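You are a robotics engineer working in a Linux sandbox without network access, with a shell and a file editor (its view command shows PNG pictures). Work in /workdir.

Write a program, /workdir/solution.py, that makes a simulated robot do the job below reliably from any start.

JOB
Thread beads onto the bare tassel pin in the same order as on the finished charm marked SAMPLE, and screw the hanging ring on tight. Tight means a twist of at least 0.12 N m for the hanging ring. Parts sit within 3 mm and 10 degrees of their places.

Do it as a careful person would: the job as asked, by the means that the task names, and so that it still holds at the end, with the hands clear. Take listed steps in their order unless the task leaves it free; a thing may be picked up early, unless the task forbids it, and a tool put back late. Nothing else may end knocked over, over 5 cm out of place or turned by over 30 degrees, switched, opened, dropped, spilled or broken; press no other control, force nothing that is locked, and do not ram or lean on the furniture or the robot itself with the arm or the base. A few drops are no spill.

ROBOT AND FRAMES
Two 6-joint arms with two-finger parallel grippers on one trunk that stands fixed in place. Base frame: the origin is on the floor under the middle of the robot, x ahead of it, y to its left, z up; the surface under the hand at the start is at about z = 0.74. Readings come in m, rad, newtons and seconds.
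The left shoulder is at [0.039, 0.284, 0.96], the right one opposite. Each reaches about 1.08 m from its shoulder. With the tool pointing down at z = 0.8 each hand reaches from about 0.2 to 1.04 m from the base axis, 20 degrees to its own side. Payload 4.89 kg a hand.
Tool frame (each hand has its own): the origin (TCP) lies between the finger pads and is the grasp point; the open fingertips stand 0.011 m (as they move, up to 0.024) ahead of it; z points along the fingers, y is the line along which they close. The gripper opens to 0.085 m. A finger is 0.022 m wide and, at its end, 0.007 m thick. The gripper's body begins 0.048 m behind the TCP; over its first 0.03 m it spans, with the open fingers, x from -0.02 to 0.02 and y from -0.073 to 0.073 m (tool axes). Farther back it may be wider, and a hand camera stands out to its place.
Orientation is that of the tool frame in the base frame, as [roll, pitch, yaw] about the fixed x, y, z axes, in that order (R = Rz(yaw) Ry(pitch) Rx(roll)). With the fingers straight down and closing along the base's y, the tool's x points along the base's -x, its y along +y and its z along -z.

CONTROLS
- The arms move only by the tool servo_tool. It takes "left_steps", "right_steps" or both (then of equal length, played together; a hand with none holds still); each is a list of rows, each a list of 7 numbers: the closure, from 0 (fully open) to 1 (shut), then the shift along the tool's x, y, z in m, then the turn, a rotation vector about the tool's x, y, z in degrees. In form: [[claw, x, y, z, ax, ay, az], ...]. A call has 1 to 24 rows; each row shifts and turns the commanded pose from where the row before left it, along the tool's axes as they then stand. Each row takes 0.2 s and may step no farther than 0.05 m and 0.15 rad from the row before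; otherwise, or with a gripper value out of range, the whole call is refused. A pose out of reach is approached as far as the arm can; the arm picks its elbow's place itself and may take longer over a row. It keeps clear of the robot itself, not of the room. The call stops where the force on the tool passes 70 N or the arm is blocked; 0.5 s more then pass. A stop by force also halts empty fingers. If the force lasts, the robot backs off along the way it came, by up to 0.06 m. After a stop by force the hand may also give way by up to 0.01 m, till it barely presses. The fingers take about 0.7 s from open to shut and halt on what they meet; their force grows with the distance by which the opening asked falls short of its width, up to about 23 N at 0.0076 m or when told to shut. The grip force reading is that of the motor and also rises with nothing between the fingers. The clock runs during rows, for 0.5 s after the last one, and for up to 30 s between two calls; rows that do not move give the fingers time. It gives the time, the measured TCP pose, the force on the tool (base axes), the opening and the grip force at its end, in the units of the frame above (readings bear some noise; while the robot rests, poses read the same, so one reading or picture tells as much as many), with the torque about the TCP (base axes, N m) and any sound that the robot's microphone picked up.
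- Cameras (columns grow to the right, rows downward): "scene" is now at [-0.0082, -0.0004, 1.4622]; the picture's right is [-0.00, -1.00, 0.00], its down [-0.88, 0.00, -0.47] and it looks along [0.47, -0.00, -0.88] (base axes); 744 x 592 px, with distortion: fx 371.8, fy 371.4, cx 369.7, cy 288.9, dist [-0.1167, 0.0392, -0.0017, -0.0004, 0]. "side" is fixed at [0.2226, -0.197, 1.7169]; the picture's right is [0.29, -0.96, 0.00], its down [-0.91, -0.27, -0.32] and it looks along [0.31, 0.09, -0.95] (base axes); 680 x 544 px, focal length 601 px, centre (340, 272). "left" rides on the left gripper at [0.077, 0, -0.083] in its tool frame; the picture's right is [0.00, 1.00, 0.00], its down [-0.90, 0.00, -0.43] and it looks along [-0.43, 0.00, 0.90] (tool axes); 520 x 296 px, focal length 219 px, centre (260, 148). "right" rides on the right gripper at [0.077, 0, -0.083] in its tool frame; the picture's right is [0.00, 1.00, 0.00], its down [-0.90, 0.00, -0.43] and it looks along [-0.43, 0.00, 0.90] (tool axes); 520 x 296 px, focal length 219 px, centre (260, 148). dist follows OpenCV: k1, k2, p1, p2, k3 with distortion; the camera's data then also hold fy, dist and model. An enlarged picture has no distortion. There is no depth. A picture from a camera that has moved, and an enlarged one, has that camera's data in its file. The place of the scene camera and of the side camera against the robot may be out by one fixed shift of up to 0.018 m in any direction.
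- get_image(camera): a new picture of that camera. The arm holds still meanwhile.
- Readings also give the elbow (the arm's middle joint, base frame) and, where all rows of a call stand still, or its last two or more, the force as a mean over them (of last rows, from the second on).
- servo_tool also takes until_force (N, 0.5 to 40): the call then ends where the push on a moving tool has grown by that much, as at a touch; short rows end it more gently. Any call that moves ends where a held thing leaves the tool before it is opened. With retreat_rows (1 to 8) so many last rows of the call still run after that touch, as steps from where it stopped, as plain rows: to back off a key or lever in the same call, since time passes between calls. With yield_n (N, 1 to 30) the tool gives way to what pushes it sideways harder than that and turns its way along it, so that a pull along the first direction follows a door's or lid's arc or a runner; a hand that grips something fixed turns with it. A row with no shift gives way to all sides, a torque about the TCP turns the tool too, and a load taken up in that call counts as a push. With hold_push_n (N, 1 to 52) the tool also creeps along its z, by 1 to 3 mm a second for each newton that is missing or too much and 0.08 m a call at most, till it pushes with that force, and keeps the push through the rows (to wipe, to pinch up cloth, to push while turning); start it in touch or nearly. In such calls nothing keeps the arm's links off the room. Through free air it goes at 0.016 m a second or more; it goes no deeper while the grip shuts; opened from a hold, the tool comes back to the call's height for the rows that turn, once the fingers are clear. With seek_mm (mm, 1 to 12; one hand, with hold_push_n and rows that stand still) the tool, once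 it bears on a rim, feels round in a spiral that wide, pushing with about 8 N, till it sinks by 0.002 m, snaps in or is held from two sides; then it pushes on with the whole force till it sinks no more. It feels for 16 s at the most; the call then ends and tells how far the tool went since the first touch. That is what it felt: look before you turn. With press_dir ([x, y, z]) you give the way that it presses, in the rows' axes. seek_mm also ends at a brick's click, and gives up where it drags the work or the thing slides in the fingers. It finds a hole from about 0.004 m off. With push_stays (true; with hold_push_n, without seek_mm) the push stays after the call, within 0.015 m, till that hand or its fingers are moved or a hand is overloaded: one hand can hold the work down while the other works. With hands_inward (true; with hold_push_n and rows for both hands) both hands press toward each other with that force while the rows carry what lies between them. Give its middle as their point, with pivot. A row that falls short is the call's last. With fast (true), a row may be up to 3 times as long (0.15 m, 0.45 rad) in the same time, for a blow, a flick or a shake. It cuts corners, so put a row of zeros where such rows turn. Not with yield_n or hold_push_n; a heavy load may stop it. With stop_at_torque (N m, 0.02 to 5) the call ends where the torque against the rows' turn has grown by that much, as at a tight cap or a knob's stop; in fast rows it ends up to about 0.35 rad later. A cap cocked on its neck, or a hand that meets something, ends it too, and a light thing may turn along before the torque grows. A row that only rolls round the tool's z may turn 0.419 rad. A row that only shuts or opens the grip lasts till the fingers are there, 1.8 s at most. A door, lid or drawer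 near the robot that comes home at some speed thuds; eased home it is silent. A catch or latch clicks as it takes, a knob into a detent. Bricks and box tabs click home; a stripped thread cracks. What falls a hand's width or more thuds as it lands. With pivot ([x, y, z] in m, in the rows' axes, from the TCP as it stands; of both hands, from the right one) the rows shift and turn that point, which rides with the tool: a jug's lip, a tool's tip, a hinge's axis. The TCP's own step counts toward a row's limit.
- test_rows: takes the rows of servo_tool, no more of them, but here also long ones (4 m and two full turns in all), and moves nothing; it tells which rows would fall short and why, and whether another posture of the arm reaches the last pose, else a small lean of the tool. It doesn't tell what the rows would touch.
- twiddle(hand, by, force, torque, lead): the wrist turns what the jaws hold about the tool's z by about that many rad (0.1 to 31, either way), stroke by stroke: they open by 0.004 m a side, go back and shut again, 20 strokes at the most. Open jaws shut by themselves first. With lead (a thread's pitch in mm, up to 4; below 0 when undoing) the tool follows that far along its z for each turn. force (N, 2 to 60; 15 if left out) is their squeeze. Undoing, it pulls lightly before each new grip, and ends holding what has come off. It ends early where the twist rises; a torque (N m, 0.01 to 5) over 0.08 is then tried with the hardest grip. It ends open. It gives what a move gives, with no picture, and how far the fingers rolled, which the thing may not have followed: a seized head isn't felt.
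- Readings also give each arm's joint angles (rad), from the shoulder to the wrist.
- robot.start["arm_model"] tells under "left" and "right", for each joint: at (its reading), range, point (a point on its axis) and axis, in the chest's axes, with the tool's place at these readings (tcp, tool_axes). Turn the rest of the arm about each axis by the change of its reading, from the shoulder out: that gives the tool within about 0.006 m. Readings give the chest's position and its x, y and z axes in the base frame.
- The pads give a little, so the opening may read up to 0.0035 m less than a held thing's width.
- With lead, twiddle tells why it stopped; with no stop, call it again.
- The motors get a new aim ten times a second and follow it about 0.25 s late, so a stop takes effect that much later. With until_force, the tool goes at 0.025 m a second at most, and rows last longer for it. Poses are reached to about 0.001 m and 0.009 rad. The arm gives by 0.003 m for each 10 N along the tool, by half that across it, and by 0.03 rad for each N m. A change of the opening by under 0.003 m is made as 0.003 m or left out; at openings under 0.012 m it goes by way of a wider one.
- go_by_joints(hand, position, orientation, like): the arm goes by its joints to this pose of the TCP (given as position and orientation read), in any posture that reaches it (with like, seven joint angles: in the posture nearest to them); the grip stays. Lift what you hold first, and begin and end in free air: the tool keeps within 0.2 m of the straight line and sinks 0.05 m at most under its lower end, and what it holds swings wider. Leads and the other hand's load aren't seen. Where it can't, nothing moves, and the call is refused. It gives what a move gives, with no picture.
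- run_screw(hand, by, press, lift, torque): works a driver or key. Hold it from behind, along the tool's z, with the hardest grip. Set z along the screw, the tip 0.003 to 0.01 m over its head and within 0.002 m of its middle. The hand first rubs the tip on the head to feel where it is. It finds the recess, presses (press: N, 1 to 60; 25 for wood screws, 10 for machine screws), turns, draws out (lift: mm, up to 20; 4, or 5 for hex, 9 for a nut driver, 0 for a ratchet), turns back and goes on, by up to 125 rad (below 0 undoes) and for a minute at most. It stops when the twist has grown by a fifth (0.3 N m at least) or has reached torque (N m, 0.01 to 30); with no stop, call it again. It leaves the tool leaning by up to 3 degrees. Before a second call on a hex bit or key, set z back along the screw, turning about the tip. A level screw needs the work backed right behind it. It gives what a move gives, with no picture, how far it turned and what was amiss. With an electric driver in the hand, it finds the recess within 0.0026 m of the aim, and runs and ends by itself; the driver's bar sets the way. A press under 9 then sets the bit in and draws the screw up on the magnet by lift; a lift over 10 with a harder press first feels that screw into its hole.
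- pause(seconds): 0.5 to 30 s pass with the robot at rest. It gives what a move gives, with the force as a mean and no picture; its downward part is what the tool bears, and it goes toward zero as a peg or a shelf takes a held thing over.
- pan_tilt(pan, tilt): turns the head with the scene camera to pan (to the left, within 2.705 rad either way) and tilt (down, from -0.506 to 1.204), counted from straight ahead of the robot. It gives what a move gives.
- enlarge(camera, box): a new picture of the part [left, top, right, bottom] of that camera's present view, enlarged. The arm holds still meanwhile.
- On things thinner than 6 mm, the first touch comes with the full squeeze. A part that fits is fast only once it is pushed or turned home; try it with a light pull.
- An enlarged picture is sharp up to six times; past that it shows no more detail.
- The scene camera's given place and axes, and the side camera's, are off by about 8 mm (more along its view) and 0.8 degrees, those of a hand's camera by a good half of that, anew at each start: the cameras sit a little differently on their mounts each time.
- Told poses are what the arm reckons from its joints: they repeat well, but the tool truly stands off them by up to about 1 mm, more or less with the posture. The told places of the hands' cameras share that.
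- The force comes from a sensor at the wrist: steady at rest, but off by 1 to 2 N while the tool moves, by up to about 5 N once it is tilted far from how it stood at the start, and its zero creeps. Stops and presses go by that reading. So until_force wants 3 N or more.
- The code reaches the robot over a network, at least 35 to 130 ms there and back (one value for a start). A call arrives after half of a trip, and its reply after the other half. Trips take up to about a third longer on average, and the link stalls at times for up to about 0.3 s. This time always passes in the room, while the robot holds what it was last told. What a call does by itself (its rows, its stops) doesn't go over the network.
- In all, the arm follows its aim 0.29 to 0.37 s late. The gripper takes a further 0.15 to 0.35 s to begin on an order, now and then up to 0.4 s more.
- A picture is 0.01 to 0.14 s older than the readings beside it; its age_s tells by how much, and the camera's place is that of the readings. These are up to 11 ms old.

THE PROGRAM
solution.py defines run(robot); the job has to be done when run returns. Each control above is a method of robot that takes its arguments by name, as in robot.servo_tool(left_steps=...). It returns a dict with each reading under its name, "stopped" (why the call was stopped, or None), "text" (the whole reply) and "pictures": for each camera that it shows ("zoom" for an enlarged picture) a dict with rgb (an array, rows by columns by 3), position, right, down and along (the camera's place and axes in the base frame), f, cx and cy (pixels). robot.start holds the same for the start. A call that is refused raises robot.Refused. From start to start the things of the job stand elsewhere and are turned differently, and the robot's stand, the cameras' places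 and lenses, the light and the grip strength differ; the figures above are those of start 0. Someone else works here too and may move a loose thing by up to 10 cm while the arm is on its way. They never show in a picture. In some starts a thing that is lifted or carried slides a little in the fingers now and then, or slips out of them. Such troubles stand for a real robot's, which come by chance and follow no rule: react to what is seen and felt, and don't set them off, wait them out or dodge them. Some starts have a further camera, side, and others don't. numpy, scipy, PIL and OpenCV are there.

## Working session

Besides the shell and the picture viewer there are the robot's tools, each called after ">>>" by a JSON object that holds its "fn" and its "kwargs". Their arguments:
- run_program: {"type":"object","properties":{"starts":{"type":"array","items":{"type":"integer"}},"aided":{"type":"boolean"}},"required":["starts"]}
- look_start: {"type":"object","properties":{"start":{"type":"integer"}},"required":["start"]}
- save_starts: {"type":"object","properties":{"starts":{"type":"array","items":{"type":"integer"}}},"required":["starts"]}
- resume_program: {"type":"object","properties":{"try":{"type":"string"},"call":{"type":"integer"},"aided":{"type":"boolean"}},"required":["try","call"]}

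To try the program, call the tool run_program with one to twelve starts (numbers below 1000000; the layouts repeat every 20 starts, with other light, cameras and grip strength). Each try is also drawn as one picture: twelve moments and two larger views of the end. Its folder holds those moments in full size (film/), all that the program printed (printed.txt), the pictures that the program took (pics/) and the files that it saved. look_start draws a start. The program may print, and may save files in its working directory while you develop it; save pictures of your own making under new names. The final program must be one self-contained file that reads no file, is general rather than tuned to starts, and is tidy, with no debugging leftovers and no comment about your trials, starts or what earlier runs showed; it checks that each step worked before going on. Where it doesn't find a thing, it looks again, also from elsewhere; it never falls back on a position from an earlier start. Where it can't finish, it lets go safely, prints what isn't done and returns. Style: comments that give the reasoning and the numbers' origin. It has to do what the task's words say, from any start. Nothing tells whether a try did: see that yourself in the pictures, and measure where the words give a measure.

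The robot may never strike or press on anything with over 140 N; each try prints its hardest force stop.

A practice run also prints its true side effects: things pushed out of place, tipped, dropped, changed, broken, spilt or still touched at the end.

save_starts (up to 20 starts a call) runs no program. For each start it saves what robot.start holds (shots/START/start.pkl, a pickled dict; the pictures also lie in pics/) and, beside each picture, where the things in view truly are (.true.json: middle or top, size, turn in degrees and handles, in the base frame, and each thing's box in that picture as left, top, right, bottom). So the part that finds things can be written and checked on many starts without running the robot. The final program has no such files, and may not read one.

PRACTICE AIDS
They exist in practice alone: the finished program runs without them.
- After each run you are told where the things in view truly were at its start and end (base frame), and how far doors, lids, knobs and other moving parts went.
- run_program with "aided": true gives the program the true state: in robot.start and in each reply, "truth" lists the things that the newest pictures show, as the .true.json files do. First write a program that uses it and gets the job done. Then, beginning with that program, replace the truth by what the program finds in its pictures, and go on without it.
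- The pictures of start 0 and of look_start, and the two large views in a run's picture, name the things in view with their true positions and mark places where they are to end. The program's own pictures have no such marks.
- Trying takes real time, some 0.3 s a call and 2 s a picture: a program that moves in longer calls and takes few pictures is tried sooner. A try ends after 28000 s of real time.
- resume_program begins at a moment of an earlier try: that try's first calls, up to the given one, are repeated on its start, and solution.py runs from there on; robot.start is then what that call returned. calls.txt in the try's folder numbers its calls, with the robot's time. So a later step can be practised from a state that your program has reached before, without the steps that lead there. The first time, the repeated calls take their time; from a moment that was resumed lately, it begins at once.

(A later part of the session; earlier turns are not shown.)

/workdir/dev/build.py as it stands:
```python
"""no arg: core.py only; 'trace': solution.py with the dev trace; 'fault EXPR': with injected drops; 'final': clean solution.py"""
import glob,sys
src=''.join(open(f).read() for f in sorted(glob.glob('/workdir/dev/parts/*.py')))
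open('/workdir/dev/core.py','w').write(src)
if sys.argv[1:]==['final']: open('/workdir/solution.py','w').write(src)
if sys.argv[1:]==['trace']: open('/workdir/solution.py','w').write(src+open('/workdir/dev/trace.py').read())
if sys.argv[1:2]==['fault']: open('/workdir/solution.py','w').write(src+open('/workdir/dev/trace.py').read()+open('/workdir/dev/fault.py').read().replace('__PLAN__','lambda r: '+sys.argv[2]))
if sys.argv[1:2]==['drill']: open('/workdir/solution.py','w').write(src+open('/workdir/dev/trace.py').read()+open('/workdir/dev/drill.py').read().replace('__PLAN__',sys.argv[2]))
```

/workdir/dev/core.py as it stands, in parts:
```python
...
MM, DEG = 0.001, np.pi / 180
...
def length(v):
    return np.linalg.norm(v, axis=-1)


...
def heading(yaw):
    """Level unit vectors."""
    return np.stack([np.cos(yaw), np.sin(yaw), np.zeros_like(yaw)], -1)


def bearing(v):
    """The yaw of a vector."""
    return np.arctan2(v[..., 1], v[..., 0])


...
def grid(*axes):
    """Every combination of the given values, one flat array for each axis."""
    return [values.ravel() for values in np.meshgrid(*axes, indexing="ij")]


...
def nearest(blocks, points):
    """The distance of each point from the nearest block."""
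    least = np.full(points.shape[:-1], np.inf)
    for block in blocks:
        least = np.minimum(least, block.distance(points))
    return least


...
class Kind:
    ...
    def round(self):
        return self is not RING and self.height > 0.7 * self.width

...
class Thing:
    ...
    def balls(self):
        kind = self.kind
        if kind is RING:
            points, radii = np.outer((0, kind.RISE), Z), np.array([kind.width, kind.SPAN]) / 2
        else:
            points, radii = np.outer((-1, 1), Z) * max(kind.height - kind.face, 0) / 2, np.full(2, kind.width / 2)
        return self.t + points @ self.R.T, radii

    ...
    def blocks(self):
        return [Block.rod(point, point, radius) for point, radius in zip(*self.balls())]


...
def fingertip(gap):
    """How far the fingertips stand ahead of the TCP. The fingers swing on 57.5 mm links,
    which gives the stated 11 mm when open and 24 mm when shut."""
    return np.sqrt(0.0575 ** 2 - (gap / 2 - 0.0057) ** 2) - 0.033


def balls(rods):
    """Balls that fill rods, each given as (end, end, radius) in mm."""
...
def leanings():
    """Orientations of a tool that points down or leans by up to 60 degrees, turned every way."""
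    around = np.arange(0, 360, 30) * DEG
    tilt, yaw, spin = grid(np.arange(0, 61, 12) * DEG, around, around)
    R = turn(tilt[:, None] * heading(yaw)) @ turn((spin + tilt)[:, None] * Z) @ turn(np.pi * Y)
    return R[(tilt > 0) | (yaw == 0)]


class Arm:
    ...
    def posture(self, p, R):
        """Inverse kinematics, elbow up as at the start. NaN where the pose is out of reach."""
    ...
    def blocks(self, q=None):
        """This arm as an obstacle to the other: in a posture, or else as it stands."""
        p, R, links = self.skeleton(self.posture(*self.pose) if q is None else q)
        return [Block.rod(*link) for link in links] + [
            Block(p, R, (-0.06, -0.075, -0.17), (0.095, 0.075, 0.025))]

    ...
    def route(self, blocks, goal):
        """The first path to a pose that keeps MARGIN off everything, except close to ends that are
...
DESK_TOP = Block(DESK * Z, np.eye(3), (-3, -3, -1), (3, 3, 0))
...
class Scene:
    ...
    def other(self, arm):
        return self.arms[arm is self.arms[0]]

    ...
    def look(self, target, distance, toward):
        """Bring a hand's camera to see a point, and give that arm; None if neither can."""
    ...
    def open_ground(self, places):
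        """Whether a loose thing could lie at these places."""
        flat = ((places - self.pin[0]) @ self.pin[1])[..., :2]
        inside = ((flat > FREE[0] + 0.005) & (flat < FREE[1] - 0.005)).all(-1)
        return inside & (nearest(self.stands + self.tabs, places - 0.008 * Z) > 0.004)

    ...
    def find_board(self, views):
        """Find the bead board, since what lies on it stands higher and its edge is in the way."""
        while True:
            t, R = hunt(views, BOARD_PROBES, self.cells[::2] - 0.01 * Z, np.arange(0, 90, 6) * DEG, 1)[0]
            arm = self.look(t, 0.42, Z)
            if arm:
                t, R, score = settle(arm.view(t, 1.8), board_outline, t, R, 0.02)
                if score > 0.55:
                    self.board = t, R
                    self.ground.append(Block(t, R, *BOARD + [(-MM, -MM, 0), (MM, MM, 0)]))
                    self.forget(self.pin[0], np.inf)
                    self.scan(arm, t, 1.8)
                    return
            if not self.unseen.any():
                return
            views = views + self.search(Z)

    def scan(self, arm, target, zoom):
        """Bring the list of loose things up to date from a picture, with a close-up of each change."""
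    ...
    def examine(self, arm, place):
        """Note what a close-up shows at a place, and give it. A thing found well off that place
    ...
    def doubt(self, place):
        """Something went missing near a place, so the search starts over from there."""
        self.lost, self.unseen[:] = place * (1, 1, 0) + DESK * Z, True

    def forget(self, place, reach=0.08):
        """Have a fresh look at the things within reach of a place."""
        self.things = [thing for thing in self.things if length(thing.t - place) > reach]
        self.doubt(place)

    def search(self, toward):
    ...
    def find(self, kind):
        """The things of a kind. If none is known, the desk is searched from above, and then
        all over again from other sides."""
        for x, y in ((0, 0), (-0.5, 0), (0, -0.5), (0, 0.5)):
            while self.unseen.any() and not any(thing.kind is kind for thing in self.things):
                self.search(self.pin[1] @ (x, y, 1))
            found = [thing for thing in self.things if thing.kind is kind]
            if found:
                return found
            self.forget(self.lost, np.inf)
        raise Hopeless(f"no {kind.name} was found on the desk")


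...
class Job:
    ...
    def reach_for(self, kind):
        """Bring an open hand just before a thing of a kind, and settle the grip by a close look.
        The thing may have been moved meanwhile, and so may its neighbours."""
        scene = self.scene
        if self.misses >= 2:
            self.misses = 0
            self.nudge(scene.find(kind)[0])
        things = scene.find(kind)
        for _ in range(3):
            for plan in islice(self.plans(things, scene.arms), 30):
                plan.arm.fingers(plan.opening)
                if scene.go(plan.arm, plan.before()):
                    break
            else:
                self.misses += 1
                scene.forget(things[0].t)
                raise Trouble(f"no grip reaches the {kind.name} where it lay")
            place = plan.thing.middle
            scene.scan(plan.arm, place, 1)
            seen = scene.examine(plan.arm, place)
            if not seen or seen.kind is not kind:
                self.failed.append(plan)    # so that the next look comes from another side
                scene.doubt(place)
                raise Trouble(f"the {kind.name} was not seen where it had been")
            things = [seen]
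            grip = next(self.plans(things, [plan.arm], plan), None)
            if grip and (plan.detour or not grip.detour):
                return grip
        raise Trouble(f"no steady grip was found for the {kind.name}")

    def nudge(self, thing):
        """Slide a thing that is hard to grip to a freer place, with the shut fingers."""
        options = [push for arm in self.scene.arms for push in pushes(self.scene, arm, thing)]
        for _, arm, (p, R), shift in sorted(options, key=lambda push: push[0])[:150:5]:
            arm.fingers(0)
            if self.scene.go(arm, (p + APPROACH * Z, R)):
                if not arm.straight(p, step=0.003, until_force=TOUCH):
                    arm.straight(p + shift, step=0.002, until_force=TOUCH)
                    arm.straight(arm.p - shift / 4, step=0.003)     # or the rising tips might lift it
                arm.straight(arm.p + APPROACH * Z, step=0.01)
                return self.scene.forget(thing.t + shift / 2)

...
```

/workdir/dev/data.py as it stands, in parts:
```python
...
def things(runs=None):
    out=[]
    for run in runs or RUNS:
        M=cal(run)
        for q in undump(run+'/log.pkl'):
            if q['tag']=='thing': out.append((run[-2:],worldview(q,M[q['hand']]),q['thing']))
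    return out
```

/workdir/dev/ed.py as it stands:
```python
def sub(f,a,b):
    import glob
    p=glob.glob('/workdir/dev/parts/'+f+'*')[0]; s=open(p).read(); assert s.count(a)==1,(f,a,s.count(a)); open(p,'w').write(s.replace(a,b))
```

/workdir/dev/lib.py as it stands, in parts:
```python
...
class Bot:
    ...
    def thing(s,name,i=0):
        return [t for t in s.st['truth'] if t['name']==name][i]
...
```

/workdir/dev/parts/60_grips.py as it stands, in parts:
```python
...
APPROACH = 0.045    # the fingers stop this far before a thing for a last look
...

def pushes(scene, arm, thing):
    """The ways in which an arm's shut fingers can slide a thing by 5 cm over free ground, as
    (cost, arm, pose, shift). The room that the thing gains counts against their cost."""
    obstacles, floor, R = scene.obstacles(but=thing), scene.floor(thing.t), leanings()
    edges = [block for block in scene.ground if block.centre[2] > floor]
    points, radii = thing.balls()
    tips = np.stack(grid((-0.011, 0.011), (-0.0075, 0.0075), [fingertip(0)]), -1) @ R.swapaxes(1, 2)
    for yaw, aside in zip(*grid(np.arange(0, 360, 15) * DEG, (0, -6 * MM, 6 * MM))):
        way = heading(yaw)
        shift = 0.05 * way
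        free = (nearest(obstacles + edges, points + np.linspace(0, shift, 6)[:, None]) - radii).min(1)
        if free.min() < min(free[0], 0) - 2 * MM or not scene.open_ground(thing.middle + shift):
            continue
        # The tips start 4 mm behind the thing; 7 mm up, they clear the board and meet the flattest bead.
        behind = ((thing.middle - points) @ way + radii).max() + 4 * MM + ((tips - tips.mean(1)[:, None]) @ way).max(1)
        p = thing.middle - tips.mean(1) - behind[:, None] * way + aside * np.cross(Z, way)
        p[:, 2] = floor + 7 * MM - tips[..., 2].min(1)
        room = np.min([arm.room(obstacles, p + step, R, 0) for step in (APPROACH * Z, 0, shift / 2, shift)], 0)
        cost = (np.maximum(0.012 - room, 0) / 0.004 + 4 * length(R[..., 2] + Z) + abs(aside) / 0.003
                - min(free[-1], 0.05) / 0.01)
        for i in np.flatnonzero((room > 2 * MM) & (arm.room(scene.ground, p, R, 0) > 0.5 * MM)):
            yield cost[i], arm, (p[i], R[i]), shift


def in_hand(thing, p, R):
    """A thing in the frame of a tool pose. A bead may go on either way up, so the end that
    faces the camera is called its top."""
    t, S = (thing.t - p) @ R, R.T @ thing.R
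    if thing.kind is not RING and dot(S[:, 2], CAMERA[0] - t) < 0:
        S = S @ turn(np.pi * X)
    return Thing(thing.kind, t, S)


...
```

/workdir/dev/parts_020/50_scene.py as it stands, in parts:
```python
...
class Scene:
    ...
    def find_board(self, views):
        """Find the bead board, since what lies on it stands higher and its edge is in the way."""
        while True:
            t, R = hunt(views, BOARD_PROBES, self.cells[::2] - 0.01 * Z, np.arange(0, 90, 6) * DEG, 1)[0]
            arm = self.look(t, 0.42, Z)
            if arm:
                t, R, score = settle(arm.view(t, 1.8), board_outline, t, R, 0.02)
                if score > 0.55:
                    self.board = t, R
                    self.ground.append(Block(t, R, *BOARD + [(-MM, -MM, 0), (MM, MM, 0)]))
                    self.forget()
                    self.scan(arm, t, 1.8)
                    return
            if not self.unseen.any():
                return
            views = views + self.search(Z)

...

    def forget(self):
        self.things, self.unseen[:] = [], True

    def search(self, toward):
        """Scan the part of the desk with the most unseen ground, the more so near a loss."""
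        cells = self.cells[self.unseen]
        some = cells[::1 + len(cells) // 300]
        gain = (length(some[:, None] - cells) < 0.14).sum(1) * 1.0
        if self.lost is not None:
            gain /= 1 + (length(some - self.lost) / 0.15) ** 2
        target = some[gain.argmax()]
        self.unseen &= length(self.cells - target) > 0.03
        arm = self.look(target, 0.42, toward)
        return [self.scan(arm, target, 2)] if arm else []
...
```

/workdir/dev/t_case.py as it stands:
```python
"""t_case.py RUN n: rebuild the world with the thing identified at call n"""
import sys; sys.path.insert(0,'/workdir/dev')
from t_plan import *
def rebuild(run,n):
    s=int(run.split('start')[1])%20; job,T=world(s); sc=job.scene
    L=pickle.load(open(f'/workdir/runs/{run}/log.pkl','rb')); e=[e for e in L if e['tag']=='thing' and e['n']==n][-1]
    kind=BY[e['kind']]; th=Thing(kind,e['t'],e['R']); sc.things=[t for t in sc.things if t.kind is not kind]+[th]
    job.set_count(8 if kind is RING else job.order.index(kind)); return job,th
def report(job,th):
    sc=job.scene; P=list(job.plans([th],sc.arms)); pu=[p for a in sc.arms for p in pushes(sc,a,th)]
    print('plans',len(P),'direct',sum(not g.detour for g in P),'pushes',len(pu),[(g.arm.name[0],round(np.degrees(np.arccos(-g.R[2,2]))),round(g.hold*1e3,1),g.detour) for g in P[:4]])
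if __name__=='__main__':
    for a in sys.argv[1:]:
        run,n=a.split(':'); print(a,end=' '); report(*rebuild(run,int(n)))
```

```bash
cd /workdir/runs; for s in 120 123 135; do echo "=== $s"; awk '/DRILL drop/{c++} c>='$([ $s = 135 ] && echo 1 || echo 2) 031_start$s/trace.txt | grep -v "NO ROUTE" | grep "hanging\|STOP\|fingers 0\|TROUBLE\|None\|UNABLE" | cut -c1-170 | head -42; done
```

```text
=== 120
[120 t=152] identify hanging ring [394.0, -384.0, 750.0] tilt 77/92 err [-1.4, -2.7, -0.8]
[121 t=152] identify None [694.0, -520.0, 750.0] None
[122 t=152] identify None [694.0, -542.0, 750.0] None
[123 t=152] identify None [694.0, -566.0, 750.0] None
[123 t=152] TROUBLE in reach_for Trouble('no grip reaches the hanging ring where it lay')
[134 t=170] identify None [524.0, -624.0, 750.0] None
[135 t=170] identify None [548.0, -624.0, 750.0] None
[136 t=170] identify None [494.0, -624.0, 750.0] None
[137 t=170] identify None [400.0, -626.0, 750.0] None
[138 t=170] identify None [416.0, -626.0, 750.0] None
[139 t=170] identify None [346.0, -626.0, 750.0] None
[140 t=170] identify None [446.0, -624.0, 750.0] None
[141 t=170] identify None [468.0, -624.0, 750.0] None
[150 t=194] identify None [570.0, -624.0, 750.0] None
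[151 t=194] identify None [536.0, -624.0, 750.0] None
[152 t=194] identify None [482.0, -624.0, 750.0] None
[153 t=194] identify None [458.0, -626.0, 750.0] None
[154 t=194] identify None [694.0, -522.0, 750.0] None
[155 t=194] identify None [694.0, -556.0, 750.0] None
[160 t=210] identify None [478.0, -124.0, 750.0] None
[161 t=210] identify None [478.0, -90.0, 750.0] None
[168 t=220] identify None [400.0, -82.0, 750.0] None
[175 t=230] identify None [438.0, -626.0, 750.0] None
[177 t=230] identify None [350.0, -626.0, 750.0] None
[193 t=254] identify None [684.0, -624.0, 750.0] None
[194 t=254] identify None [694.0, -516.0, 750.0] None
[195 t=254] identify None [694.0, -550.0, 750.0] None
[217 t=278] identify None [476.0, -116.0, 750.0] None
[218 t=278] identify None [478.0, -84.0, 750.0] None
[224 t=286] identify None [530.0, -620.0, 750.0] None
[228 t=290] identify None [304.0, -622.0, 750.0] None
[229 t=290] identify None [492.0, -620.0, 750.0] None
[230 t=290] identify None [350.0, -622.0, 750.0] None
[231 t=290] identify None [392.0, -620.0, 750.0] None
[237 t=299] identify None [688.0, -128.0, 750.0] None
[248 t=313] identify None [630.0, -622.0, 750.0] None
[249 t=313] identify None [676.0, -624.0, 750.0] None
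[250 t=313] identify None [692.0, -530.0, 750.0] None
[251 t=313] identify None [692.0, -598.0, 750.0] None
[255 t=323] identify None [692.0, 112.0, 750.0] None
[256 t=323] identify None [692.0, 148.0, 750.0] None
[265 t=332] identify None [692.0, 128.0, 750.0] None
=== 123
[351 t=462] DRILL han <no grip reaches the hanging ring> <no grip reaches the hanging ring> [tilt 0 lean 0 gap 15] OK off [0.0, 0.0] z -0.5 tilt 1
[356 t=465] identify hanging ring [1034.0, 172.0, 750.0] tilt 77/104 err [2.0, 0.3, 0.2]
[356 t=465] TROUBLE in reach_for Trouble('no grip reaches the hanging ring where it lay')
[361 t=470] identify hanging ring [1034.0, 172.0, 750.0] tilt 77/104 err [1.2, 0.1, 0.1]
[362 t=470] TROUBLE in reach_for Trouble('no grip reaches the hanging ring where it lay')
[366 t=475] identify hanging ring [1032.0, 174.0, 750.0] tilt 77/104 err [1.7, 0.4, 0.1]
[368 t=475] TROUBLE in reach_for Trouble('no grip reaches the hanging ring where it lay')
[373 t=487] identify hanging ring [1032.0, 174.0, 750.0] tilt 77/104 err [1.5, 0.4, 0.2]
[374 t=487] TROUBLE in reach_for Trouble('no grip reaches the hanging ring where it lay')
[378 t=491] identify hanging ring [1032.0, 174.0, 750.0] tilt 77/104 err [1.3, 0.3, 0.2]
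[380 t=491] TROUBLE in reach_for Trouble('no grip reaches the hanging ring where it lay')
[384 t=503] identify hanging ring [1032.0, 174.0, 750.0] tilt 77/104 err [1.1, 0.1, 0.1]
[386 t=503] TROUBLE in reach_for Trouble('no grip reaches the hanging ring where it lay')
[391 t=508] identify hanging ring [1032.0, 174.0, 750.0] tilt 77/104 err [1.5, 0.5, 0.2]
[392 t=508] TROUBLE in reach_for Trouble('no grip reaches the hanging ring where it lay')
[397 t=520] identify hanging ring [1032.0, 174.0, 750.0] tilt 77/104 err [1.5, 0.4, 0.1]
[398 t=520] TROUBLE in reach_for Trouble('no grip reaches the hanging ring where it lay')
[398 t=520] DRILL han <no grip reaches the hanging ring> <no grip reaches the hanging ring> <no grip reaches the hanging ring> <no grip reaches the hanging ring> <no grip
[403 t=525] identify hanging ring [1034.0, 174.0, 750.0] tilt 77/104 err [1.7, 0.7, 0.1]
[404 t=525] TROUBLE in reach_for Trouble('no grip reaches the hanging ring where it lay')
[408 t=537] identify hanging ring [1032.0, 174.0, 750.0] tilt 77/104 err [1.1, 0.3, 0.1]
[410 t=537] TROUBLE in reach_for Trouble('no grip reaches the hanging ring where it lay')
[414 t=542] identify hanging ring [1032.0, 174.0, 750.0] tilt 77/104 err [1.2, 0.3, 0.1]
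[416 t=542] TROUBLE in reach_for Trouble('no grip reaches the hanging ring where it lay')
[420 t=554] identify hanging ring [1032.0, 174.0, 750.0] tilt 77/104 err [1.5, 0.4, 0.1]
[422 t=554] TROUBLE in reach_for Trouble('no grip reaches the hanging ring where it lay')
[427 t=559] identify hanging ring [1032.0, 174.0, 750.0] tilt 77/104 err [1.7, -0.1, 0.1]
[428 t=559] TROUBLE in reach_for Trouble('no grip reaches the hanging ring where it lay')
[433 t=570] identify hanging ring [1032.0, 174.0, 750.0] tilt 77/104 err [1.2, 0.3, 0.1]
[434 t=570] TROUBLE in reach_for Trouble('no grip reaches the hanging ring where it lay')
[439 t=575] identify hanging ring [1032.0, 174.0, 750.0] tilt 77/104 err [1.3, 0.3, 0.1]
[440 t=575] TROUBLE in reach_for Trouble('no grip reaches the hanging ring where it lay')
[445 t=586] identify hanging ring [1032.0, 174.0, 750.0] tilt 76/104 err [1.9, -0.1, 0.0]
[446 t=586] TROUBLE in reach_for Trouble('no grip reaches the hanging ring where it lay')
[446 t=586] DRILL HAN <no grip reaches the hanging ring> <no grip reaches the hanging ring> <no grip reaches the hanging ring> <no grip reaches the hanging ring> <no grip
=== 135
[63 t=57] identify hanging ring [572.0, -322.0, 750.0] tilt 76/104 err [1.4, -0.6, -0.0]
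[65 t=57] identify None [534.0, -568.0, 750.0] None
[65 t=57] TROUBLE in reach_for Trouble('no grip reaches the hanging ring where it lay')
[70 t=64] identify hanging ring [572.0, -322.0, 750.0] tilt 76/104 err [1.9, -0.2, -0.1]
[70 t=64] TROUBLE in reach_for Trouble('no grip reaches the hanging ring where it lay')
[75 t=70] identify hanging ring [572.0, -322.0, 750.0] tilt 75/104 err [1.6, -0.7, -0.2]
[76 t=102] fingers 0 0.0 z 1369.0 F [-0.2 -0.5 -0.2] Tz 0.02
[83 t=120] STOP stopped in row 7 (left hand): the force on the tool changed by as much as was asked; the commanded pose now li
[90 t=126] identify hanging ring [576.0, -316.0, 750.0] tilt 76/104 err [1.2, 0.8, 0.1]
[90 t=126] TROUBLE in reach_for Trouble('no grip reaches the hanging ring where it lay')
[95 t=132] identify hanging ring [576.0, -316.0, 750.0] tilt 76/104 err [1.4, 0.9, 0.0]
[95 t=132] TROUBLE in reach_for Trouble('no grip reaches the hanging ring where it lay')
[100 t=138] identify hanging ring [576.0, -316.0, 750.0] tilt 77/104 err [1.5, 1.2, 0.1]
[101 t=170] fingers 0 0.0 z 1369.3 F [ 0.7  0.  -1.1] Tz 0.0
[108 t=188] STOP stopped in row 12 (right hand): the force on the tool changed by as much as was asked; the commanded pose now 
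[114 t=195] identify hanging ring [578.0, -318.0, 750.0] tilt 76/104 err [1.1, -1.4, -0.4]
[116 t=195] identify None [842.0, -246.0, 750.0] None
[116 t=195] TROUBLE in reach_for Trouble('no grip reaches the hanging ring where it lay')
[121 t=201] identify hanging ring [578.0, -318.0, 750.0] tilt 76/104 err [1.2, -1.1, 0.0]
[121 t=201] TROUBLE in reach_for Trouble('no grip reaches the hanging ring where it lay')
[126 t=207] identify hanging ring [578.0, -318.0, 750.0] tilt 76/104 err [1.5, -1.2, 0.0]
[126 t=207] fingers 0 0.0 z 1073.8 F [ 1.1 -1.1  0.4] Tz -0.04
[130 t=246] STOP stopped in row 7 (right hand): the force on the tool changed by as much as was asked; the commanded pose now l
[137 t=254] identify hanging ring [580.0, -314.0, 750.0] tilt 76/104 err [0.7, -0.6, -0.1]
[142 t=261] identify hanging ring [582.0, -309.7, 752.5] tilt 75/104 err [-0.1, -0.7, -0.3]
[142 t=261] == grip hanging ring right lean 7 way 1.0 open 7.0 [13.9, -0.7, 16.3] [-0.1, 0.5, 2.1, 0.0, 0.1, -1.3]
[146 t=272] fingers 0 18.7 z 772.5 F [1.2 0.1 0.2] Tz 0.02
[158 t=299] STOP stopped in row 14 (right hand): the force on the tool changed by as much as was asked; the commanded pose now 
[165 t=306] identify hanging ring [464.5, -44.6, 746.2] tilt 74/104 err [0.6, 1.4, -0.3]
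[165 t=306] == grip hanging ring right lean 50 way 0.64 open 12.0 [-1.0, 0.0, 24.2] [0.3, 0.8, 2.4, 0.7, 0.5, 2.6]
[170 t=317] fingers 0 14.7 z 764.2 F [2.9 0.3 4.7] Tz 0.31
[177 t=340] STOP stopped in row 15 (right hand): the force on the tool changed by as much as was asked; the commanded pose now 
[179 t=343] DRILL han <no grip reaches the hanging ring> <no grip reaches the hanging ring> <no grip reaches the hanging ring> <no grip reaches the hanging ring> <no grip
[184 t=350] identify hanging ring [447.7, -54.1, 755.3] tilt 0/0 err [0.5, 0.6, 0.1]
[184 t=350] == grip hanging ring right lean 0 way 1.0 open 12.0 [0.0, 0.0, 19.6] [0.5, 0.5, 2.1, 0.0, 0.0, -0.9]
[188 t=359] fingers 0 14.7 z 765.2 F [ 0.6 -0.4  0.4] Tz 0.0
[189 t=359] held hanging ring [-0.4, -0.0, 19.3] moved [0.2, -0.4, -0.0] turned [0.1 1.2 0.3] 0.65
[196 t=366] held hanging ring [-0.4, 0.0, 19.2] moved [-0.0, 0.1, -0.1] turned [-0.1 -1.3 -0.2] 0.62
[204 t=375] identify hanging ring [614.0, -298.0, 750.0] tilt 78/104 err [1.2, -0.1, -0.0]
[205 t=375] identify None [626.0, -70.0, 750.0] None
[210 t=384] identify hanging ring [618.0, -297.7, 752.4] tilt 76/104 err [-0.3, 0.4, -0.1]
[210 t=384] == grip hanging ring right lean 40 way 1.0 open 12.0 [1.6, 0.0, 25.0] [-0.1, 0.8, 1.4, -0.7, 0.1, 0.1]
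```

```bash
cd /workdir/dev; python - <<'E'
from ed import sub
sub('50', '''    def forget(self, place, reach=0.08):
        """Have a fresh look at the things within reach of a place."""
        self.things = [thing for thing in self.things if length(thing.t - place) > reach]
        self.doubt(place)
''', '''    def forget(self):
        """Look at everything afresh."""
        self.things = []
        self.doubt(self.lost)

    def revisit(self, place):
        """Look again, from above, at a place and what is round it."""
        self.doubt(place)
        arm = self.look(place, 0.3, Z)
        if arm:
            self.scan(arm, place, 2)
            self.examine(arm, place)
''')
sub('50', "self.forget(self.pin[0], np.inf)", "self.forget()")
sub('50', "self.forget(self.lost, np.inf)", "self.forget()")
sub('70', "scene.forget(things[0].t)", "scene.revisit(things[0].middle)")
sub('70', "return self.scene.forget(thing.t + shift / 2)", "return self.scene.revisit(thing.middle)")
s=open('parts/60_grips.py').read()
a=s.index('def pushes'); b=s.index('def in_hand')
s=s[:a]+'''def pushes(scene, arm, thing):
    """The ways in which an arm's shut fingers can slide a thing by 5 cm over free ground, as
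    (cost, arm, pose, shift). The room that the thing gains counts against their cost."""
    obstacles, floor, R = scene.obstacles(but=thing), scene.floor(thing.t), leanings()
    edges = [block for block in scene.ground if block.centre[2] > floor]
    points, radii = thing.balls()
    tips = np.stack(grid((-0.011, 0.011), (-0.0075, 0.0075), [fingertip(0)]), -1) @ R.swapaxes(1, 2)
    for way in heading(np.arange(0, 360, 15) * DEG):
        shift = 0.05 * way
        free = (nearest(obstacles + edges, points + np.linspace(0, shift, 6)[:, None]) - radii).min(1)
        if free.min() < min(free[0], 0) - 2 * MM or not scene.open_ground(thing.middle + shift):
            continue
        # The tips start 4 mm behind the thing, and low, or they may ride up on it. Where need be, they
        # go to one side or high enough to clear the board.
        behind = ((thing.middle - points) @ way + radii).max() + 4 * MM + ((tips - tips.mean(1)[:, None]) @ way).max(1)
        for aside, high in np.array([(0, 2.5), (-6, 2.5), (6, 2.5), (0, 7), (-6, 7), (6, 7)]) * MM:
            p = thing.middle - tips.mean(1) - behind[:, None] * way + aside * np.cross(Z, way)
            p[:, 2] = floor + high - tips[..., 2].min(1)
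            room = np.min([arm.room(obstacles, p + step, R, 0) for step in (APPROACH * Z, 0, shift / 2, shift)], 0)
            able = (room > 2 * MM) & (np.min([arm.room(scene.ground, p + step, R, 0) for step in (0, shift)], 0) > 0)
            cost = (np.maximum(0.012 - room, 0) / 0.004 + 4 * length(R[..., 2] + Z) + (abs(aside) + high) / 0.003
                    - min(free[-1], 0.05) / 0.01)
            yield from ((cost[i], arm, (p[i], R[i]), shift) for i in np.flatnonzero(able))
            if able.any():
                break


'''+s[b:]
open('parts/60_grips.py','w').write(s)
E
python build.py; cat > /tmp/c3.py <<'E'
import sys; sys.path.insert(0,'/workdir/dev')
from t_case import *
for a in sys.argv[1:]:
    run,n=a.split(':'); job,th=rebuild(run,int(n)); sc=job.scene; t0=time.time()
    pu=sorted([p for a in sc.arms for p in pushes(sc,a,th)],key=lambda p:p[0]); print(a,len(pu),round(time.time()-t0),'s', 'axis',th.R[:,2].round(2),th.t.round(3))
    for c,arm,(p,R),sh in pu[:150:30]:
        arm.gap=0
        print('  ',round(c,1),arm.name,'way',round(np.degrees(bearing(sh))),'lean',round(np.degrees(np.arccos(-R[2,2]))),'z',round(p[2],4),'route',arm.route(sc.ground+sc.obstacles()+sc.other(arm).blocks(),(p+APPROACH*Z,R)) is not None)
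E
python /tmp/c3.py 031_start123:356 031_start135:63 031_start120:120 027_start136:76
```

```text
031_start123:356 0 16 s axis [-0.48  0.85 -0.22] [1.035 0.17  0.755]
031_start135:63 2006 34 s axis [ 0.24  0.94 -0.24] [ 0.572 -0.327  0.755]
   -1.0 left way 60 lean 0 z 0.7727 route True
   -0.5 right way -75 lean 0 z 0.7727 route True
   -0.3 right way 60 lean 12 z 0.7749 route True
   -0.2 right way -75 lean 12 z 0.7749 route True
   -0.1 right way 75 lean 0 z 0.7727 route True
031_start120:120 416 38 s axis [ 0.89  0.4  -0.22] [ 0.39  -0.39   0.755]
   1.0 left way -30 lean 0 z 0.7727 route True
   2.1 right way -165 lean 24 z 0.7752 route True
   2.4 left way -15 lean 12 z 0.7742 route True
   2.6 right way -150 lean 12 z 0.7742 route True
   2.8 left way 15 lean 12 z 0.7744 route True
027_start136:76 78 21 s axis [ 1.   -0.02 -0.08] [ 0.498 -0.113  0.748]
   8.5 left way -165 lean 36 z 0.7735 route True
   9.1 right way -165 lean 48 z 0.7727 route True
   9.6 right way -165 lean 48 z 0.773 route True
```

```bash
cd /workdir/dev; python - <<'E'
from t_case import *
job,th=rebuild('031_start123',356); sc=job.scene
print([(t.kind.name[:4],t.t.round(3).tolist()) for t in sc.things if length(t.t-th.t)<.12])
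R=leanings(); tips = np.stack(grid((-0.011, 0.011), (-0.0075, 0.0075), [fingertip(0)]), -1) @ R.swapaxes(1, 2)
for arm in sc.arms:
  for off in ((0,0,0),(.02,0,0),(0,-.025,0),(-.03,0,0)):
    p=th.middle+off-tips.mean(1); p[:,2]=.7485-tips[...,2].min(1)
    q=arm.posture(p,R); ok=~np.isnan(q).any(1); r=arm.room([DESK_TOP],p,R,0); r2=arm.room([DESK_TOP],p+APPROACH*Z,R,0)
    print(arm.name,off,ok.sum(),(r>0).sum(),((r>0)&(r2>0)).sum(),(arm.room(sc.obstacles(but=th),p,R,0)>.002).sum(), np.unique(np.degrees(np.arccos(-R[r>0,2,2])).round()))
obstacles, floor = sc.obstacles(but=th), sc.floor(th.t)
edges = [block for block in sc.ground if block.centre[2] > floor]
points, radii = th.balls()
for a in range(0,360,30):
    way=heading(np.array(a*DEG)); shift=.05*way
    print(a,((nearest(obstacles + edges, points + np.linspace(0, shift, 6)[:, None]) - radii).min(1)*1e3).round(), sc.open_ground(th.middle+shift))
E
```

```text
[('blac', [1.034, 0.236, 0.75]), ('hang', [1.035, 0.17, 0.755])]
left (0, 0, 0) 168 137 137 0 [24. 36. 48. 60.]
left (0.02, 0, 0) 168 92 92 0 [36. 48. 60.]
left (0, -0.025, 0) 168 137 137 30 [24. 36. 48. 60.]
left (-0.03, 0, 0) 216 159 159 9 [24. 36. 48. 60.]
right (0, 0, 0) 0 0 0 0 []
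right (0.02, 0, 0) 0 0 0 0 []
right (0, -0.025, 0) 0 0 0 0 []
right (-0.03, 0, 0) 0 0 0 0 []
0 [30. 29. 31. 34. 39. 45.] True
30 [30. 24. 20. 19. 20. 23.] True
60 [30. 21. 12.  4. -1. -2.] True
90 [ 30.  20.  10.   0.  -9. -15.] True
120 [30. 22. 16. 11. 10. 11.] True
150 [30. 27. 26. 27. 30. 35.] True
180 [30. 32. 36. 41. 48. 55.] True
210 [30. 36. 44. 52. 60. 69.] True
240 [30. 39. 49. 58. 68. 78.] True
270 [30. 40. 49. 59. 69. 79.] True
300 [30. 38. 47. 56. 65. 74.] True
330 [30. 34. 40. 47. 54. 62.] True
```

```bash
cd /workdir; python dev/build.py drill "['ros','ros','ros','red','red','red','lon','lon','lon','gre','gre','gre','whi','whi','gol','gol']"
```

```text
(no output)
```

>>> {"fn": "run_program", "kwargs": {"starts": [142,145,149,153,155,156], "aided": true}}

```text
start 142: the program ran to its end; ended at 936 s after 644 calls; force stops 0; side effects: none; picture: runs/032_start142/film.png
truly, at the start (base frame, m): gold spacer bead middle [0.625, 0.035, 0.744], turned -53.0 degrees; red barrel bead middle [0.436, -0.2, 0.749], turned -178.0 degrees; long amber bead middle [0.766, -0.349, 0.755], turned -77.0 degrees; black disc bead middle [0.485, -0.369, 0.744], turned -38.0 degrees; rose quartz bead middle [0.592, -0.144, 0.756], turned 175.0 degrees; white disc bead middle [0.707, -0.426, 0.744], turned 124.0 degrees; green jade bead middle [0.453, 0.104, 0.747], turned -121.0 degrees; gold spacer bead middle [0.547, -0.02, 0.744], turned -1.0 degrees; hanging ring middle [0.472, -0.087, 0.757], turned 2.0 degrees; finished charm middle [0.698, 0.11, 0.885], turned -90.0 degrees; purple amethyst bead middle [0.625, -0.292, 0.756], turned 87.0 degrees; blue barrel bead middle [0.566, -0.226, 0.755], turned 87.0 degrees; bead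 board middle [0.63, -0.232, 0.743], turned -93.0 degrees; tassel pin middle [0.638, -0.06, 0.871], turned -90.0 degrees; paper clip box middle [0.578, 0.34, 0.76], turned -86.0 degrees; staple box middle [0.483, 0.34, 0.759], turned -95.0 degrees
truly, at the end (base frame, m): gold spacer bead middle [0.558, -0.353, 0.744], turned -51.0 degrees; red barrel bead middle [0.887, -0.372, 0.75], turned -1.0 degrees; long amber bead middle [0.64, -0.266, 0.758], turned 105.0 degrees; black disc bead middle [0.485, -0.369, 0.744], turned -38.0 degrees; rose quartz bead middle [0.678, -0.296, 0.757], turned 126.0 degrees; white disc bead middle [0.67, -0.226, 0.75], turned 112.0 degrees; green jade bead middle [0.731, -0.449, 0.749], turned 110.0 degrees; gold spacer bead middle [0.648, -0.16, 0.75], turned -31.0 degrees; hanging ring middle [0.472, -0.087, 0.757], turned 2.0 degrees
The sample, from the bottom: gold spacer, red barrel, long amber, black disc, rose quartz, white disc, green jade, gold spacer
ros [tilt 0 lean 0 gap 22] OK
ros [tilt 0 lean 0 gap 24] OK
ros [tilt 51 lean 0 gap 22] OK
red [tilt 0 lean 0 gap 19] OK
red [tilt 87 lean 20 gap 19] OK
red <the fingers got no proper hold> [tilt 86 lean 10 gap 19] OK
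lon <the long amber was not seen> [tilt 0 lean 20 gap 26] <the right arm was stopped: stopped> [tilt 86 lean 20 gap 25] <the right arm was stopped: stopped> [tilt 86 lean 20 gap 25] OK
lon [tilt 86 lean 20 gap 25] OK
lon <the fingers got no proper hold> <the fingers got no proper hold> <the fingers got no proper hold> [tilt 86 lean 33 gap 25] OK
gre [tilt 0 lean 0 gap 18] OK
gre [tilt 61 lean 30 gap 18] <the right arm was stopped: stopped> [tilt 2 lean 0 gap 18] OK
gre [tilt 0 lean 10 gap 18] OK
whi [tilt 0 lean 10 gap 21] OK
whi [tilt 0 lean 0 gap 21] OK
gol [tilt 0 lean 0 gap 18] OK
gol [tilt 0 lean 0 gap 18] OK
Not done: threading the gold spacer bead; threading the red barrel bead; threading the long amber bead; threading the black disc bead; threading the rose quartz bead; threading the white disc bead; threading the green jade bead; threading the gold spacer bead; putting the ring on; screwing the ring tight.
calls 644 pics 228 real 975 sim 936

start 145: the program ran to its end; ended at 673 s after 556 calls; force stops 0; side effects: bead red on the floor; picture: runs/032_start145/film.png
truly, at the start (base frame, m): gold spacer bead middle [0.515, -0.056, 0.744], turned -137.0 degrees; red barrel bead middle [0.699, -0.245, 0.749], turned -111.0 degrees; long amber bead middle [0.661, -0.02, 0.755], turned -19.0 degrees; black disc bead middle [0.503, -0.252, 0.75], turned -115.0 degrees; rose quartz bead middle [0.598, -0.248, 0.756], turned 35.0 degrees; white disc bead middle [0.416, -0.072, 0.744], turned -111.0 degrees; green jade bead middle [0.558, 0.155, 0.747], turned -130.0 degrees; gold spacer bead middle [0.521, 0.053, 0.744], turned -41.0 degrees; hanging ring middle [0.552, -0.228, 0.763], turned -51.0 degrees; finished charm middle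 [0.648, 0.11, 0.885], turned -90.0 degrees; purple amethyst bead middle [0.53, -0.329, 0.756], turned 94.0 degrees; bead board middle [0.528, -0.268, 0.743], turned -86.0 degrees; blue barrel bead middle [0.464, -0.27, 0.755], turned 94.0 degrees; rubber band tin middle [0.623, 0.34, 0.761], turned -93.0 degrees; paper clip box middle [0.528, 0.34, 0.76], turned -86.0 degrees; tassel pin middle [0.588, -0.06, 0.871], turned -90.0 degrees
truly, at the end (base frame, m): gold spacer bead middle [0.515, -0.056, 0.744], turned -137.0 degrees; red barrel bead middle [0.056, -0.437, 0.01], turned -99.0 degrees; long amber bead middle [0.661, -0.02, 0.755], turned -19.0 degrees; black disc bead middle [0.503, -0.252, 0.75], turned -115.0 degrees; rose quartz bead middle [0.73, -0.315, 0.751], turned -179.0 degrees; white disc bead middle [0.416, -0.072, 0.744], turned -111.0 degrees; green jade bead middle [0.558, 0.155, 0.747], turned -130.0 degrees; gold spacer bead middle [0.521, 0.053, 0.744], turned -41.0 degrees; hanging ring middle [0.552, -0.228, 0.763], turned -51.0 degrees
The sample, from the bottom: gold spacer, red barrel, long amber, black disc, rose quartz, white disc, green jade, gold spacer
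ros [tilt 0 lean 0 gap 22] OK
ros [tilt 0 lean 10 gap 23] <the right arm was stopped: stopped> [tilt 0 lean 0 gap 23] OK
ros [tilt 51 lean 30 gap 22] OK
red [tilt 0 lean 0 gap 20] OK
red HOPELESS no red barrel was found on the desk
Not done: threading the red barrel bead; threading the long amber bead; threading the black disc bead; threading the rose quartz bead; threading the white disc bead; threading the green jade bead; threading the gold spacer bead; putting the ring on; screwing the ring tight.
calls 556 pics 277 real 783 sim 673

start 149: the program ran to its end; ended at 929 s after 671 calls; force stops 0; side effects: bead blue was pushed out of place; picture: runs/032_start149/film.png
truly, at the start (base frame, m): gold spacer bead middle [0.45, 0.014, 0.744], turned -100.0 degrees; red barrel bead middle [0.703, -0.145, 0.749], turned 101.0 degrees; long amber bead middle [0.518, -0.4, 0.755], turned -173.0 degrees; black disc bead middle [0.688, 0.002, 0.744], turned -2.0 degrees; rose quartz bead middle [0.675, -0.088, 0.75], turned 36.0 degrees; white disc bead middle [0.551, 0.056, 0.744], turned -87.0 degrees; green jade bead middle [0.393, -0.211, 0.747], turned 121.0 degrees; gold spacer bead middle [0.521, -0.019, 0.744], turned 17.0 degrees; hanging ring middle [0.725, -0.322, 0.757], turned 100.0 degrees; finished charm middle [0.648, 0.11, 0.885], turned -90.0 degrees; tassel pin middle [0.588, -0.06, 0.871], turned -90.0 degrees; blue barrel bead middle [0.484, -0.252, 0.755], turned 90.0 degrees; purple amethyst bead middle [0.546, -0.316, 0.756], turned 90.0 degrees; bead board middle [0.548, -0.255, 0.743], turned -90.0 degrees; paper clip box middle [0.528, 0.34, 0.76], turned -86.0 degrees; rubber band tin middle [0.623, 0.34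, 0.761], turned -93.0 degrees
truly, at the end (base frame, m): gold spacer bead middle [0.45, 0.014, 0.744], turned -100.0 degrees; red barrel bead middle [0.541, -0.131, 0.75], turned -143.0 degrees; long amber bead middle [0.519, -0.25, 0.761], turned 124.0 degrees; black disc bead middle [0.688, 0.002, 0.744], turned -2.0 degrees; rose quartz bead middle [0.492, -0.207, 0.757], turned -62.0 degrees; white disc bead middle [0.797, -0.182, 0.751], turned 160.0 degrees; green jade bead middle [0.609, -0.131, 0.749], turned 28.0 degrees; gold spacer bead middle [0.664, -0.166, 0.744], turned 113.0 degrees; hanging ring middle [0.725, -0.322, 0.757], turned 100.0 degrees
The sample, from the bottom: gold spacer, red barrel, long amber, black disc, rose quartz, white disc, green jade, gold spacer
ros [tilt 0 lean 0 gap 24] OK
ros [tilt 49 lean 0 gap 23] OK
ros [tilt 51 lean 0 gap 22] OK
red [tilt 1 lean 0 gap 19] OK
red [tilt 87 lean 20 gap 19] OK
red [tilt 84 lean 33 gap 19] OK
lon [tilt 0 lean 10 gap 25] OK
lon <the fingers got no proper hold> <the fingers got no proper hold> [tilt 86 lean 20 gap 25] OK
lon [tilt 84 lean 30 gap 25] OK
gre [tilt 0 lean 0 gap 18] OK
gre [tilt 0 lean 0 gap 18] OK
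gre <the green jade was not seen> <the green jade was not seen> <the green jade was not seen> <the green jade was not seen> <the green jade was not seen> <the green jade was not seen> <the green jade was not seen> <the green jade was not seen>
whi [tilt 0 lean 0 gap 21] OK
whi <the white disc was not seen> [tilt 0 lean 0 gap 22] OK
gol [tilt 0 lean 0 gap 18] OK
gol [tilt 0 lean 0 gap 18] OK
Not done: threading the gold spacer bead; threading the red barrel bead; threading the long amber bead; threading the black disc bead; threading the rose quartz bead; threading the white disc bead; threading the green jade bead; threading the gold spacer bead; putting the ring on; screwing the ring tight.
calls 671 pics 265 real 980 sim 929

start 153: the program ran to its end; ended at 676 s after 609 calls; force stops 0; side effects: bead red on the floor; picture: runs/032_start153/film.png
truly, at the start (base frame, m): gold spacer bead middle [0.512, -0.448, 0.744], turned 81.0 degrees; red barrel bead middle [0.323, -0.199, 0.755], turned -78.0 degrees; long amber bead middle [0.507, -0.408, 0.755], turned -91.0 degrees; black disc bead middle [0.383, -0.052, 0.744], turned -16.0 degrees; rose quartz bead middle [0.574, -0.051, 0.75], turned -106.0 degrees; white disc bead middle [0.555, -0.238, 0.744], turned -137.0 degrees; green jade bead middle [0.274, -0.081, 0.747], turned 133.0 degrees; gold spacer bead middle [0.399, 0.118, 0.744], turned 180.0 degrees; hanging ring middle [0.608, -0.142, 0.757], turned 160.0 degrees; finished charm middle [0.548, 0.11, 0.885], turned -90.0 degrees; tassel pin middle [0.488, -0.06, 0.871], turned -90.0 degrees; purple amethyst bead middle [0.419, -0.316, 0.756], turned 92.0 degrees; blue barrel bead middle [0.354, -0.255, 0.755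], turned 92.0 degrees; bead board middle [0.418, -0.255, 0.743], turned -88.0 degrees
truly, at the end (base frame, m): gold spacer bead middle [0.512, -0.448, 0.744], turned 81.0 degrees; red barrel bead middle [-0.075, -0.482, 0.009], turned -1.0 degrees; long amber bead middle [0.507, -0.408, 0.755], turned -91.0 degrees; black disc bead middle [0.383, -0.052, 0.744], turned -16.0 degrees; rose quartz bead middle [0.571, -0.193, 0.751], turned 157.0 degrees; white disc bead middle [0.553, -0.238, 0.744], turned -139.0 degrees; green jade bead middle [0.274, -0.081, 0.747], turned 133.0 degrees; gold spacer bead middle [0.399, 0.118, 0.744], turned 180.0 degrees; hanging ring middle [0.633, -0.081, 0.746], turned 172.0 degrees
The sample, from the bottom: gold spacer, red barrel, long amber, black disc, rose quartz, white disc, green jade, gold spacer
ros [tilt 1 lean 10 gap 23] OK
ros [tilt 81 lean 10 gap 23 D] <the rose quartz could not be> [tilt 81 lean 20 gap 22] OK
ros [tilt 82 lean 20 gap 22] OK
red [tilt 0 lean 0 gap 19] OK
red HOPELESS no red barrel was found on the desk
Not done: threading the red barrel bead; threading the long amber bead; threading the black disc bead; threading the rose quartz bead; threading the white disc bead; threading the green jade bead; threading the gold spacer bead; putting the ring on; screwing the ring tight.
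calls 609 pics 321 real 687 sim 676

start 155: the program ran to its end; ended at 832 s after 722 calls; force stops 0; side effects: bead amber on the floor; picture: runs/032_start155/film.png
truly, at the start (base frame, m): gold spacer bead middle [0.406, -0.252, 0.744], turned -133.0 degrees; red barrel bead middle [0.703, 0.015, 0.749], turned 120.0 degrees; long amber bead middle [0.665, -0.386, 0.755], turned -108.0 degrees; black disc bead middle [0.563, 0.056, 0.744], turned -25.0 degrees; rose quartz bead middle [0.513, -0.079, 0.75], turned -63.0 degrees; white disc bead middle [0.771, -0.226, 0.744], turned -162.0 degrees; green jade bead middle [0.676, -0.042, 0.747], turned 147.0 degrees; gold spacer bead middle [0.501, -0.019, 0.744], turned -62.0 degrees; hanging ring middle [0.418, -0.363, 0.757], turned -112.0 degrees; finished charm middle [0.648, 0.11, 0.885], turned -90.0 degrees; tassel pin middle [0.588, -0.06, 0.871], turned -90.0 degrees; purple amethyst bead middle [0.546, -0.315, 0.756], turned 90.0 degrees; blue barrel bead middle [0.484, -0.252, 0.755], turned 90.0 degrees
truly, at the end (base frame, m): gold spacer bead middle [0.406, -0.252, 0.744], turned -133.0 degrees; red barrel bead middle [0.518, -0.056, 0.75], turned 85.0 degrees; long amber bead middle [0.34, -0.217, 0.012], turned 47.0 degrees; black disc bead middle [0.563, 0.057, 0.744], turned -26.0 degrees; rose quartz bead middle [0.687, -0.228, 0.751], turned -56.0 degrees; white disc bead middle [0.771, -0.226, 0.744], turned -162.0 degrees; green jade bead middle [0.676, -0.042, 0.747], turned 147.0 degrees; gold spacer bead middle [0.501, -0.019, 0.744], turned -62.0 degrees; hanging ring middle [0.418, -0.363, 0.757], turned -112.0 degrees
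The sample, from the bottom: gold spacer, red barrel, long amber, black disc, rose quartz, white disc, green jade, gold spacer
ros <the rose quartz was not seen> [tilt 0 lean 0 gap 23] OK
ros [tilt 84 lean 20 gap 22] OK
ros [tilt 51 lean 0 gap 23] <the right arm was stopped: stopped> [tilt 82 lean 40 gap 24 D] <the rose quartz could not be> [tilt 81 lean 20 gap 23] OK
red [tilt 0 lean 10 gap 20] OK
red [tilt 87 lean 20 gap 19] OK
red [tilt 84 lean 30 gap 20] <the right arm was stopped: stopped> [tilt 84 lean 30 gap 20] OK
lon [tilt 1 lean 0 gap 26] OK
lon [tilt 83 lean 20 gap 25] OK
lon HOPELESS no long amber was found on the desk
Not done: threading the long amber bead; threading the black disc bead; threading the rose quartz bead; threading the white disc bead; threading the green jade bead; threading the gold spacer bead; putting the ring on; screwing the ring tight.
calls 722 pics 330 real 832 sim 832

start 156: the program ran to its end; ended at 681 s after 597 calls; force stops 0; side effects: none; picture: runs/032_start156/film.png
truly, at the start (base frame, m): gold spacer bead middle [0.466, -0.104, 0.744], turned -93.0 degrees; red barrel bead middle [0.624, -0.136, 0.749], turned -52.0 degrees; long amber bead middle [0.658, -0.058, 0.755], turned -76.0 degrees; black disc bead middle [0.354, -0.175, 0.744], turned -69.0 degrees; rose quartz bead middle [0.384, -0.112, 0.75], turned -149.0 degrees; white disc bead middle [0.629, -0.005, 0.744], turned -116.0 degrees; green jade bead middle [0.466, 0.103, 0.747], turned 91.0 degrees; gold spacer bead middle [0.429, -0.056, 0.744], turned 55.0 degrees; hanging ring middle [0.429, 0.211, 0.757], turned -149.0 degrees; finished charm middle [0.598, 0.11, 0.885], turned -90.0 degrees; tassel pin middle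 [0.538, -0.06, 0.871], turned -90.0 degrees; rubber band tin middle [0.573, 0.34, 0.761], turned -93.0 degrees; paper clip box middle [0.478, 0.34, 0.76], turned -86.0 degrees; purple amethyst bead middle [0.496, -0.316, 0.756], turned 90.0 degrees; blue barrel bead middle [0.434, -0.252, 0.755], turned 90.0 degrees; staple box middle [0.383, 0.34, 0.759], turned -95.0 degrees
truly, at the end (base frame, m): gold spacer bead middle [0.733, -0.434, 0.744], turned 18.0 degrees; red barrel bead middle [0.551, -0.345, 0.755], turned -35.0 degrees; long amber bead middle [0.548, -0.18, 0.758], turned -12.0 degrees; black disc bead middle [0.354, -0.175, 0.744], turned -71.0 degrees; rose quartz bead middle [0.473, -0.253, 0.757], turned -40.0 degrees; white disc bead middle [0.583, -0.304, 0.75], turned -55.0 degrees; green jade bead middle [0.65, -0.484, 0.747], turned 75.0 degrees; gold spacer bead middle [0.429, -0.306, 0.75], turned 49.0 degrees; hanging ring middle [0.429, 0.211, 0.757], turned -149.0 degrees
The sample, from the bottom: gold spacer, red barrel, long amber, black disc, rose quartz, white disc, green jade, gold spacer
ros [tilt 0 lean 0 gap 22] OK
ros [tilt 0 lean 0 gap 24] OK
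ros [tilt 71 lean 10 gap 22] OK
red [tilt 1 lean 0 gap 20] OK
red [tilt 87 lean 20 gap 19] OK
red [tilt 0 lean 0 gap 20] OK
lon [tilt 0 lean 10 gap 27] OK
lon [tilt 83 lean 30 gap 25] OK
lon [tilt 85 lean 20 gap 25] OK
gre [tilt 0 lean 0 gap 18] OK
gre [tilt 0 lean 10 gap 18] OK
gre <the green jade was not seen> [tilt 0 lean 10 gap 18] OK
whi [tilt 0 lean 10 gap 22] OK
whi [tilt 0 lean 0 gap 22] OK
gol [tilt 0 lean 0 gap 18] OK
gol [tilt 0 lean 0 gap 18] OK
Not done: threading the gold spacer bead; threading the red barrel bead; threading the long amber bead; threading the black disc bead; threading the rose quartz bead; threading the white disc bead; threading the green jade bead; threading the gold spacer bead; putting the ring on; screwing the ring tight.
calls 597 pics 240 real 725 sim 681
```

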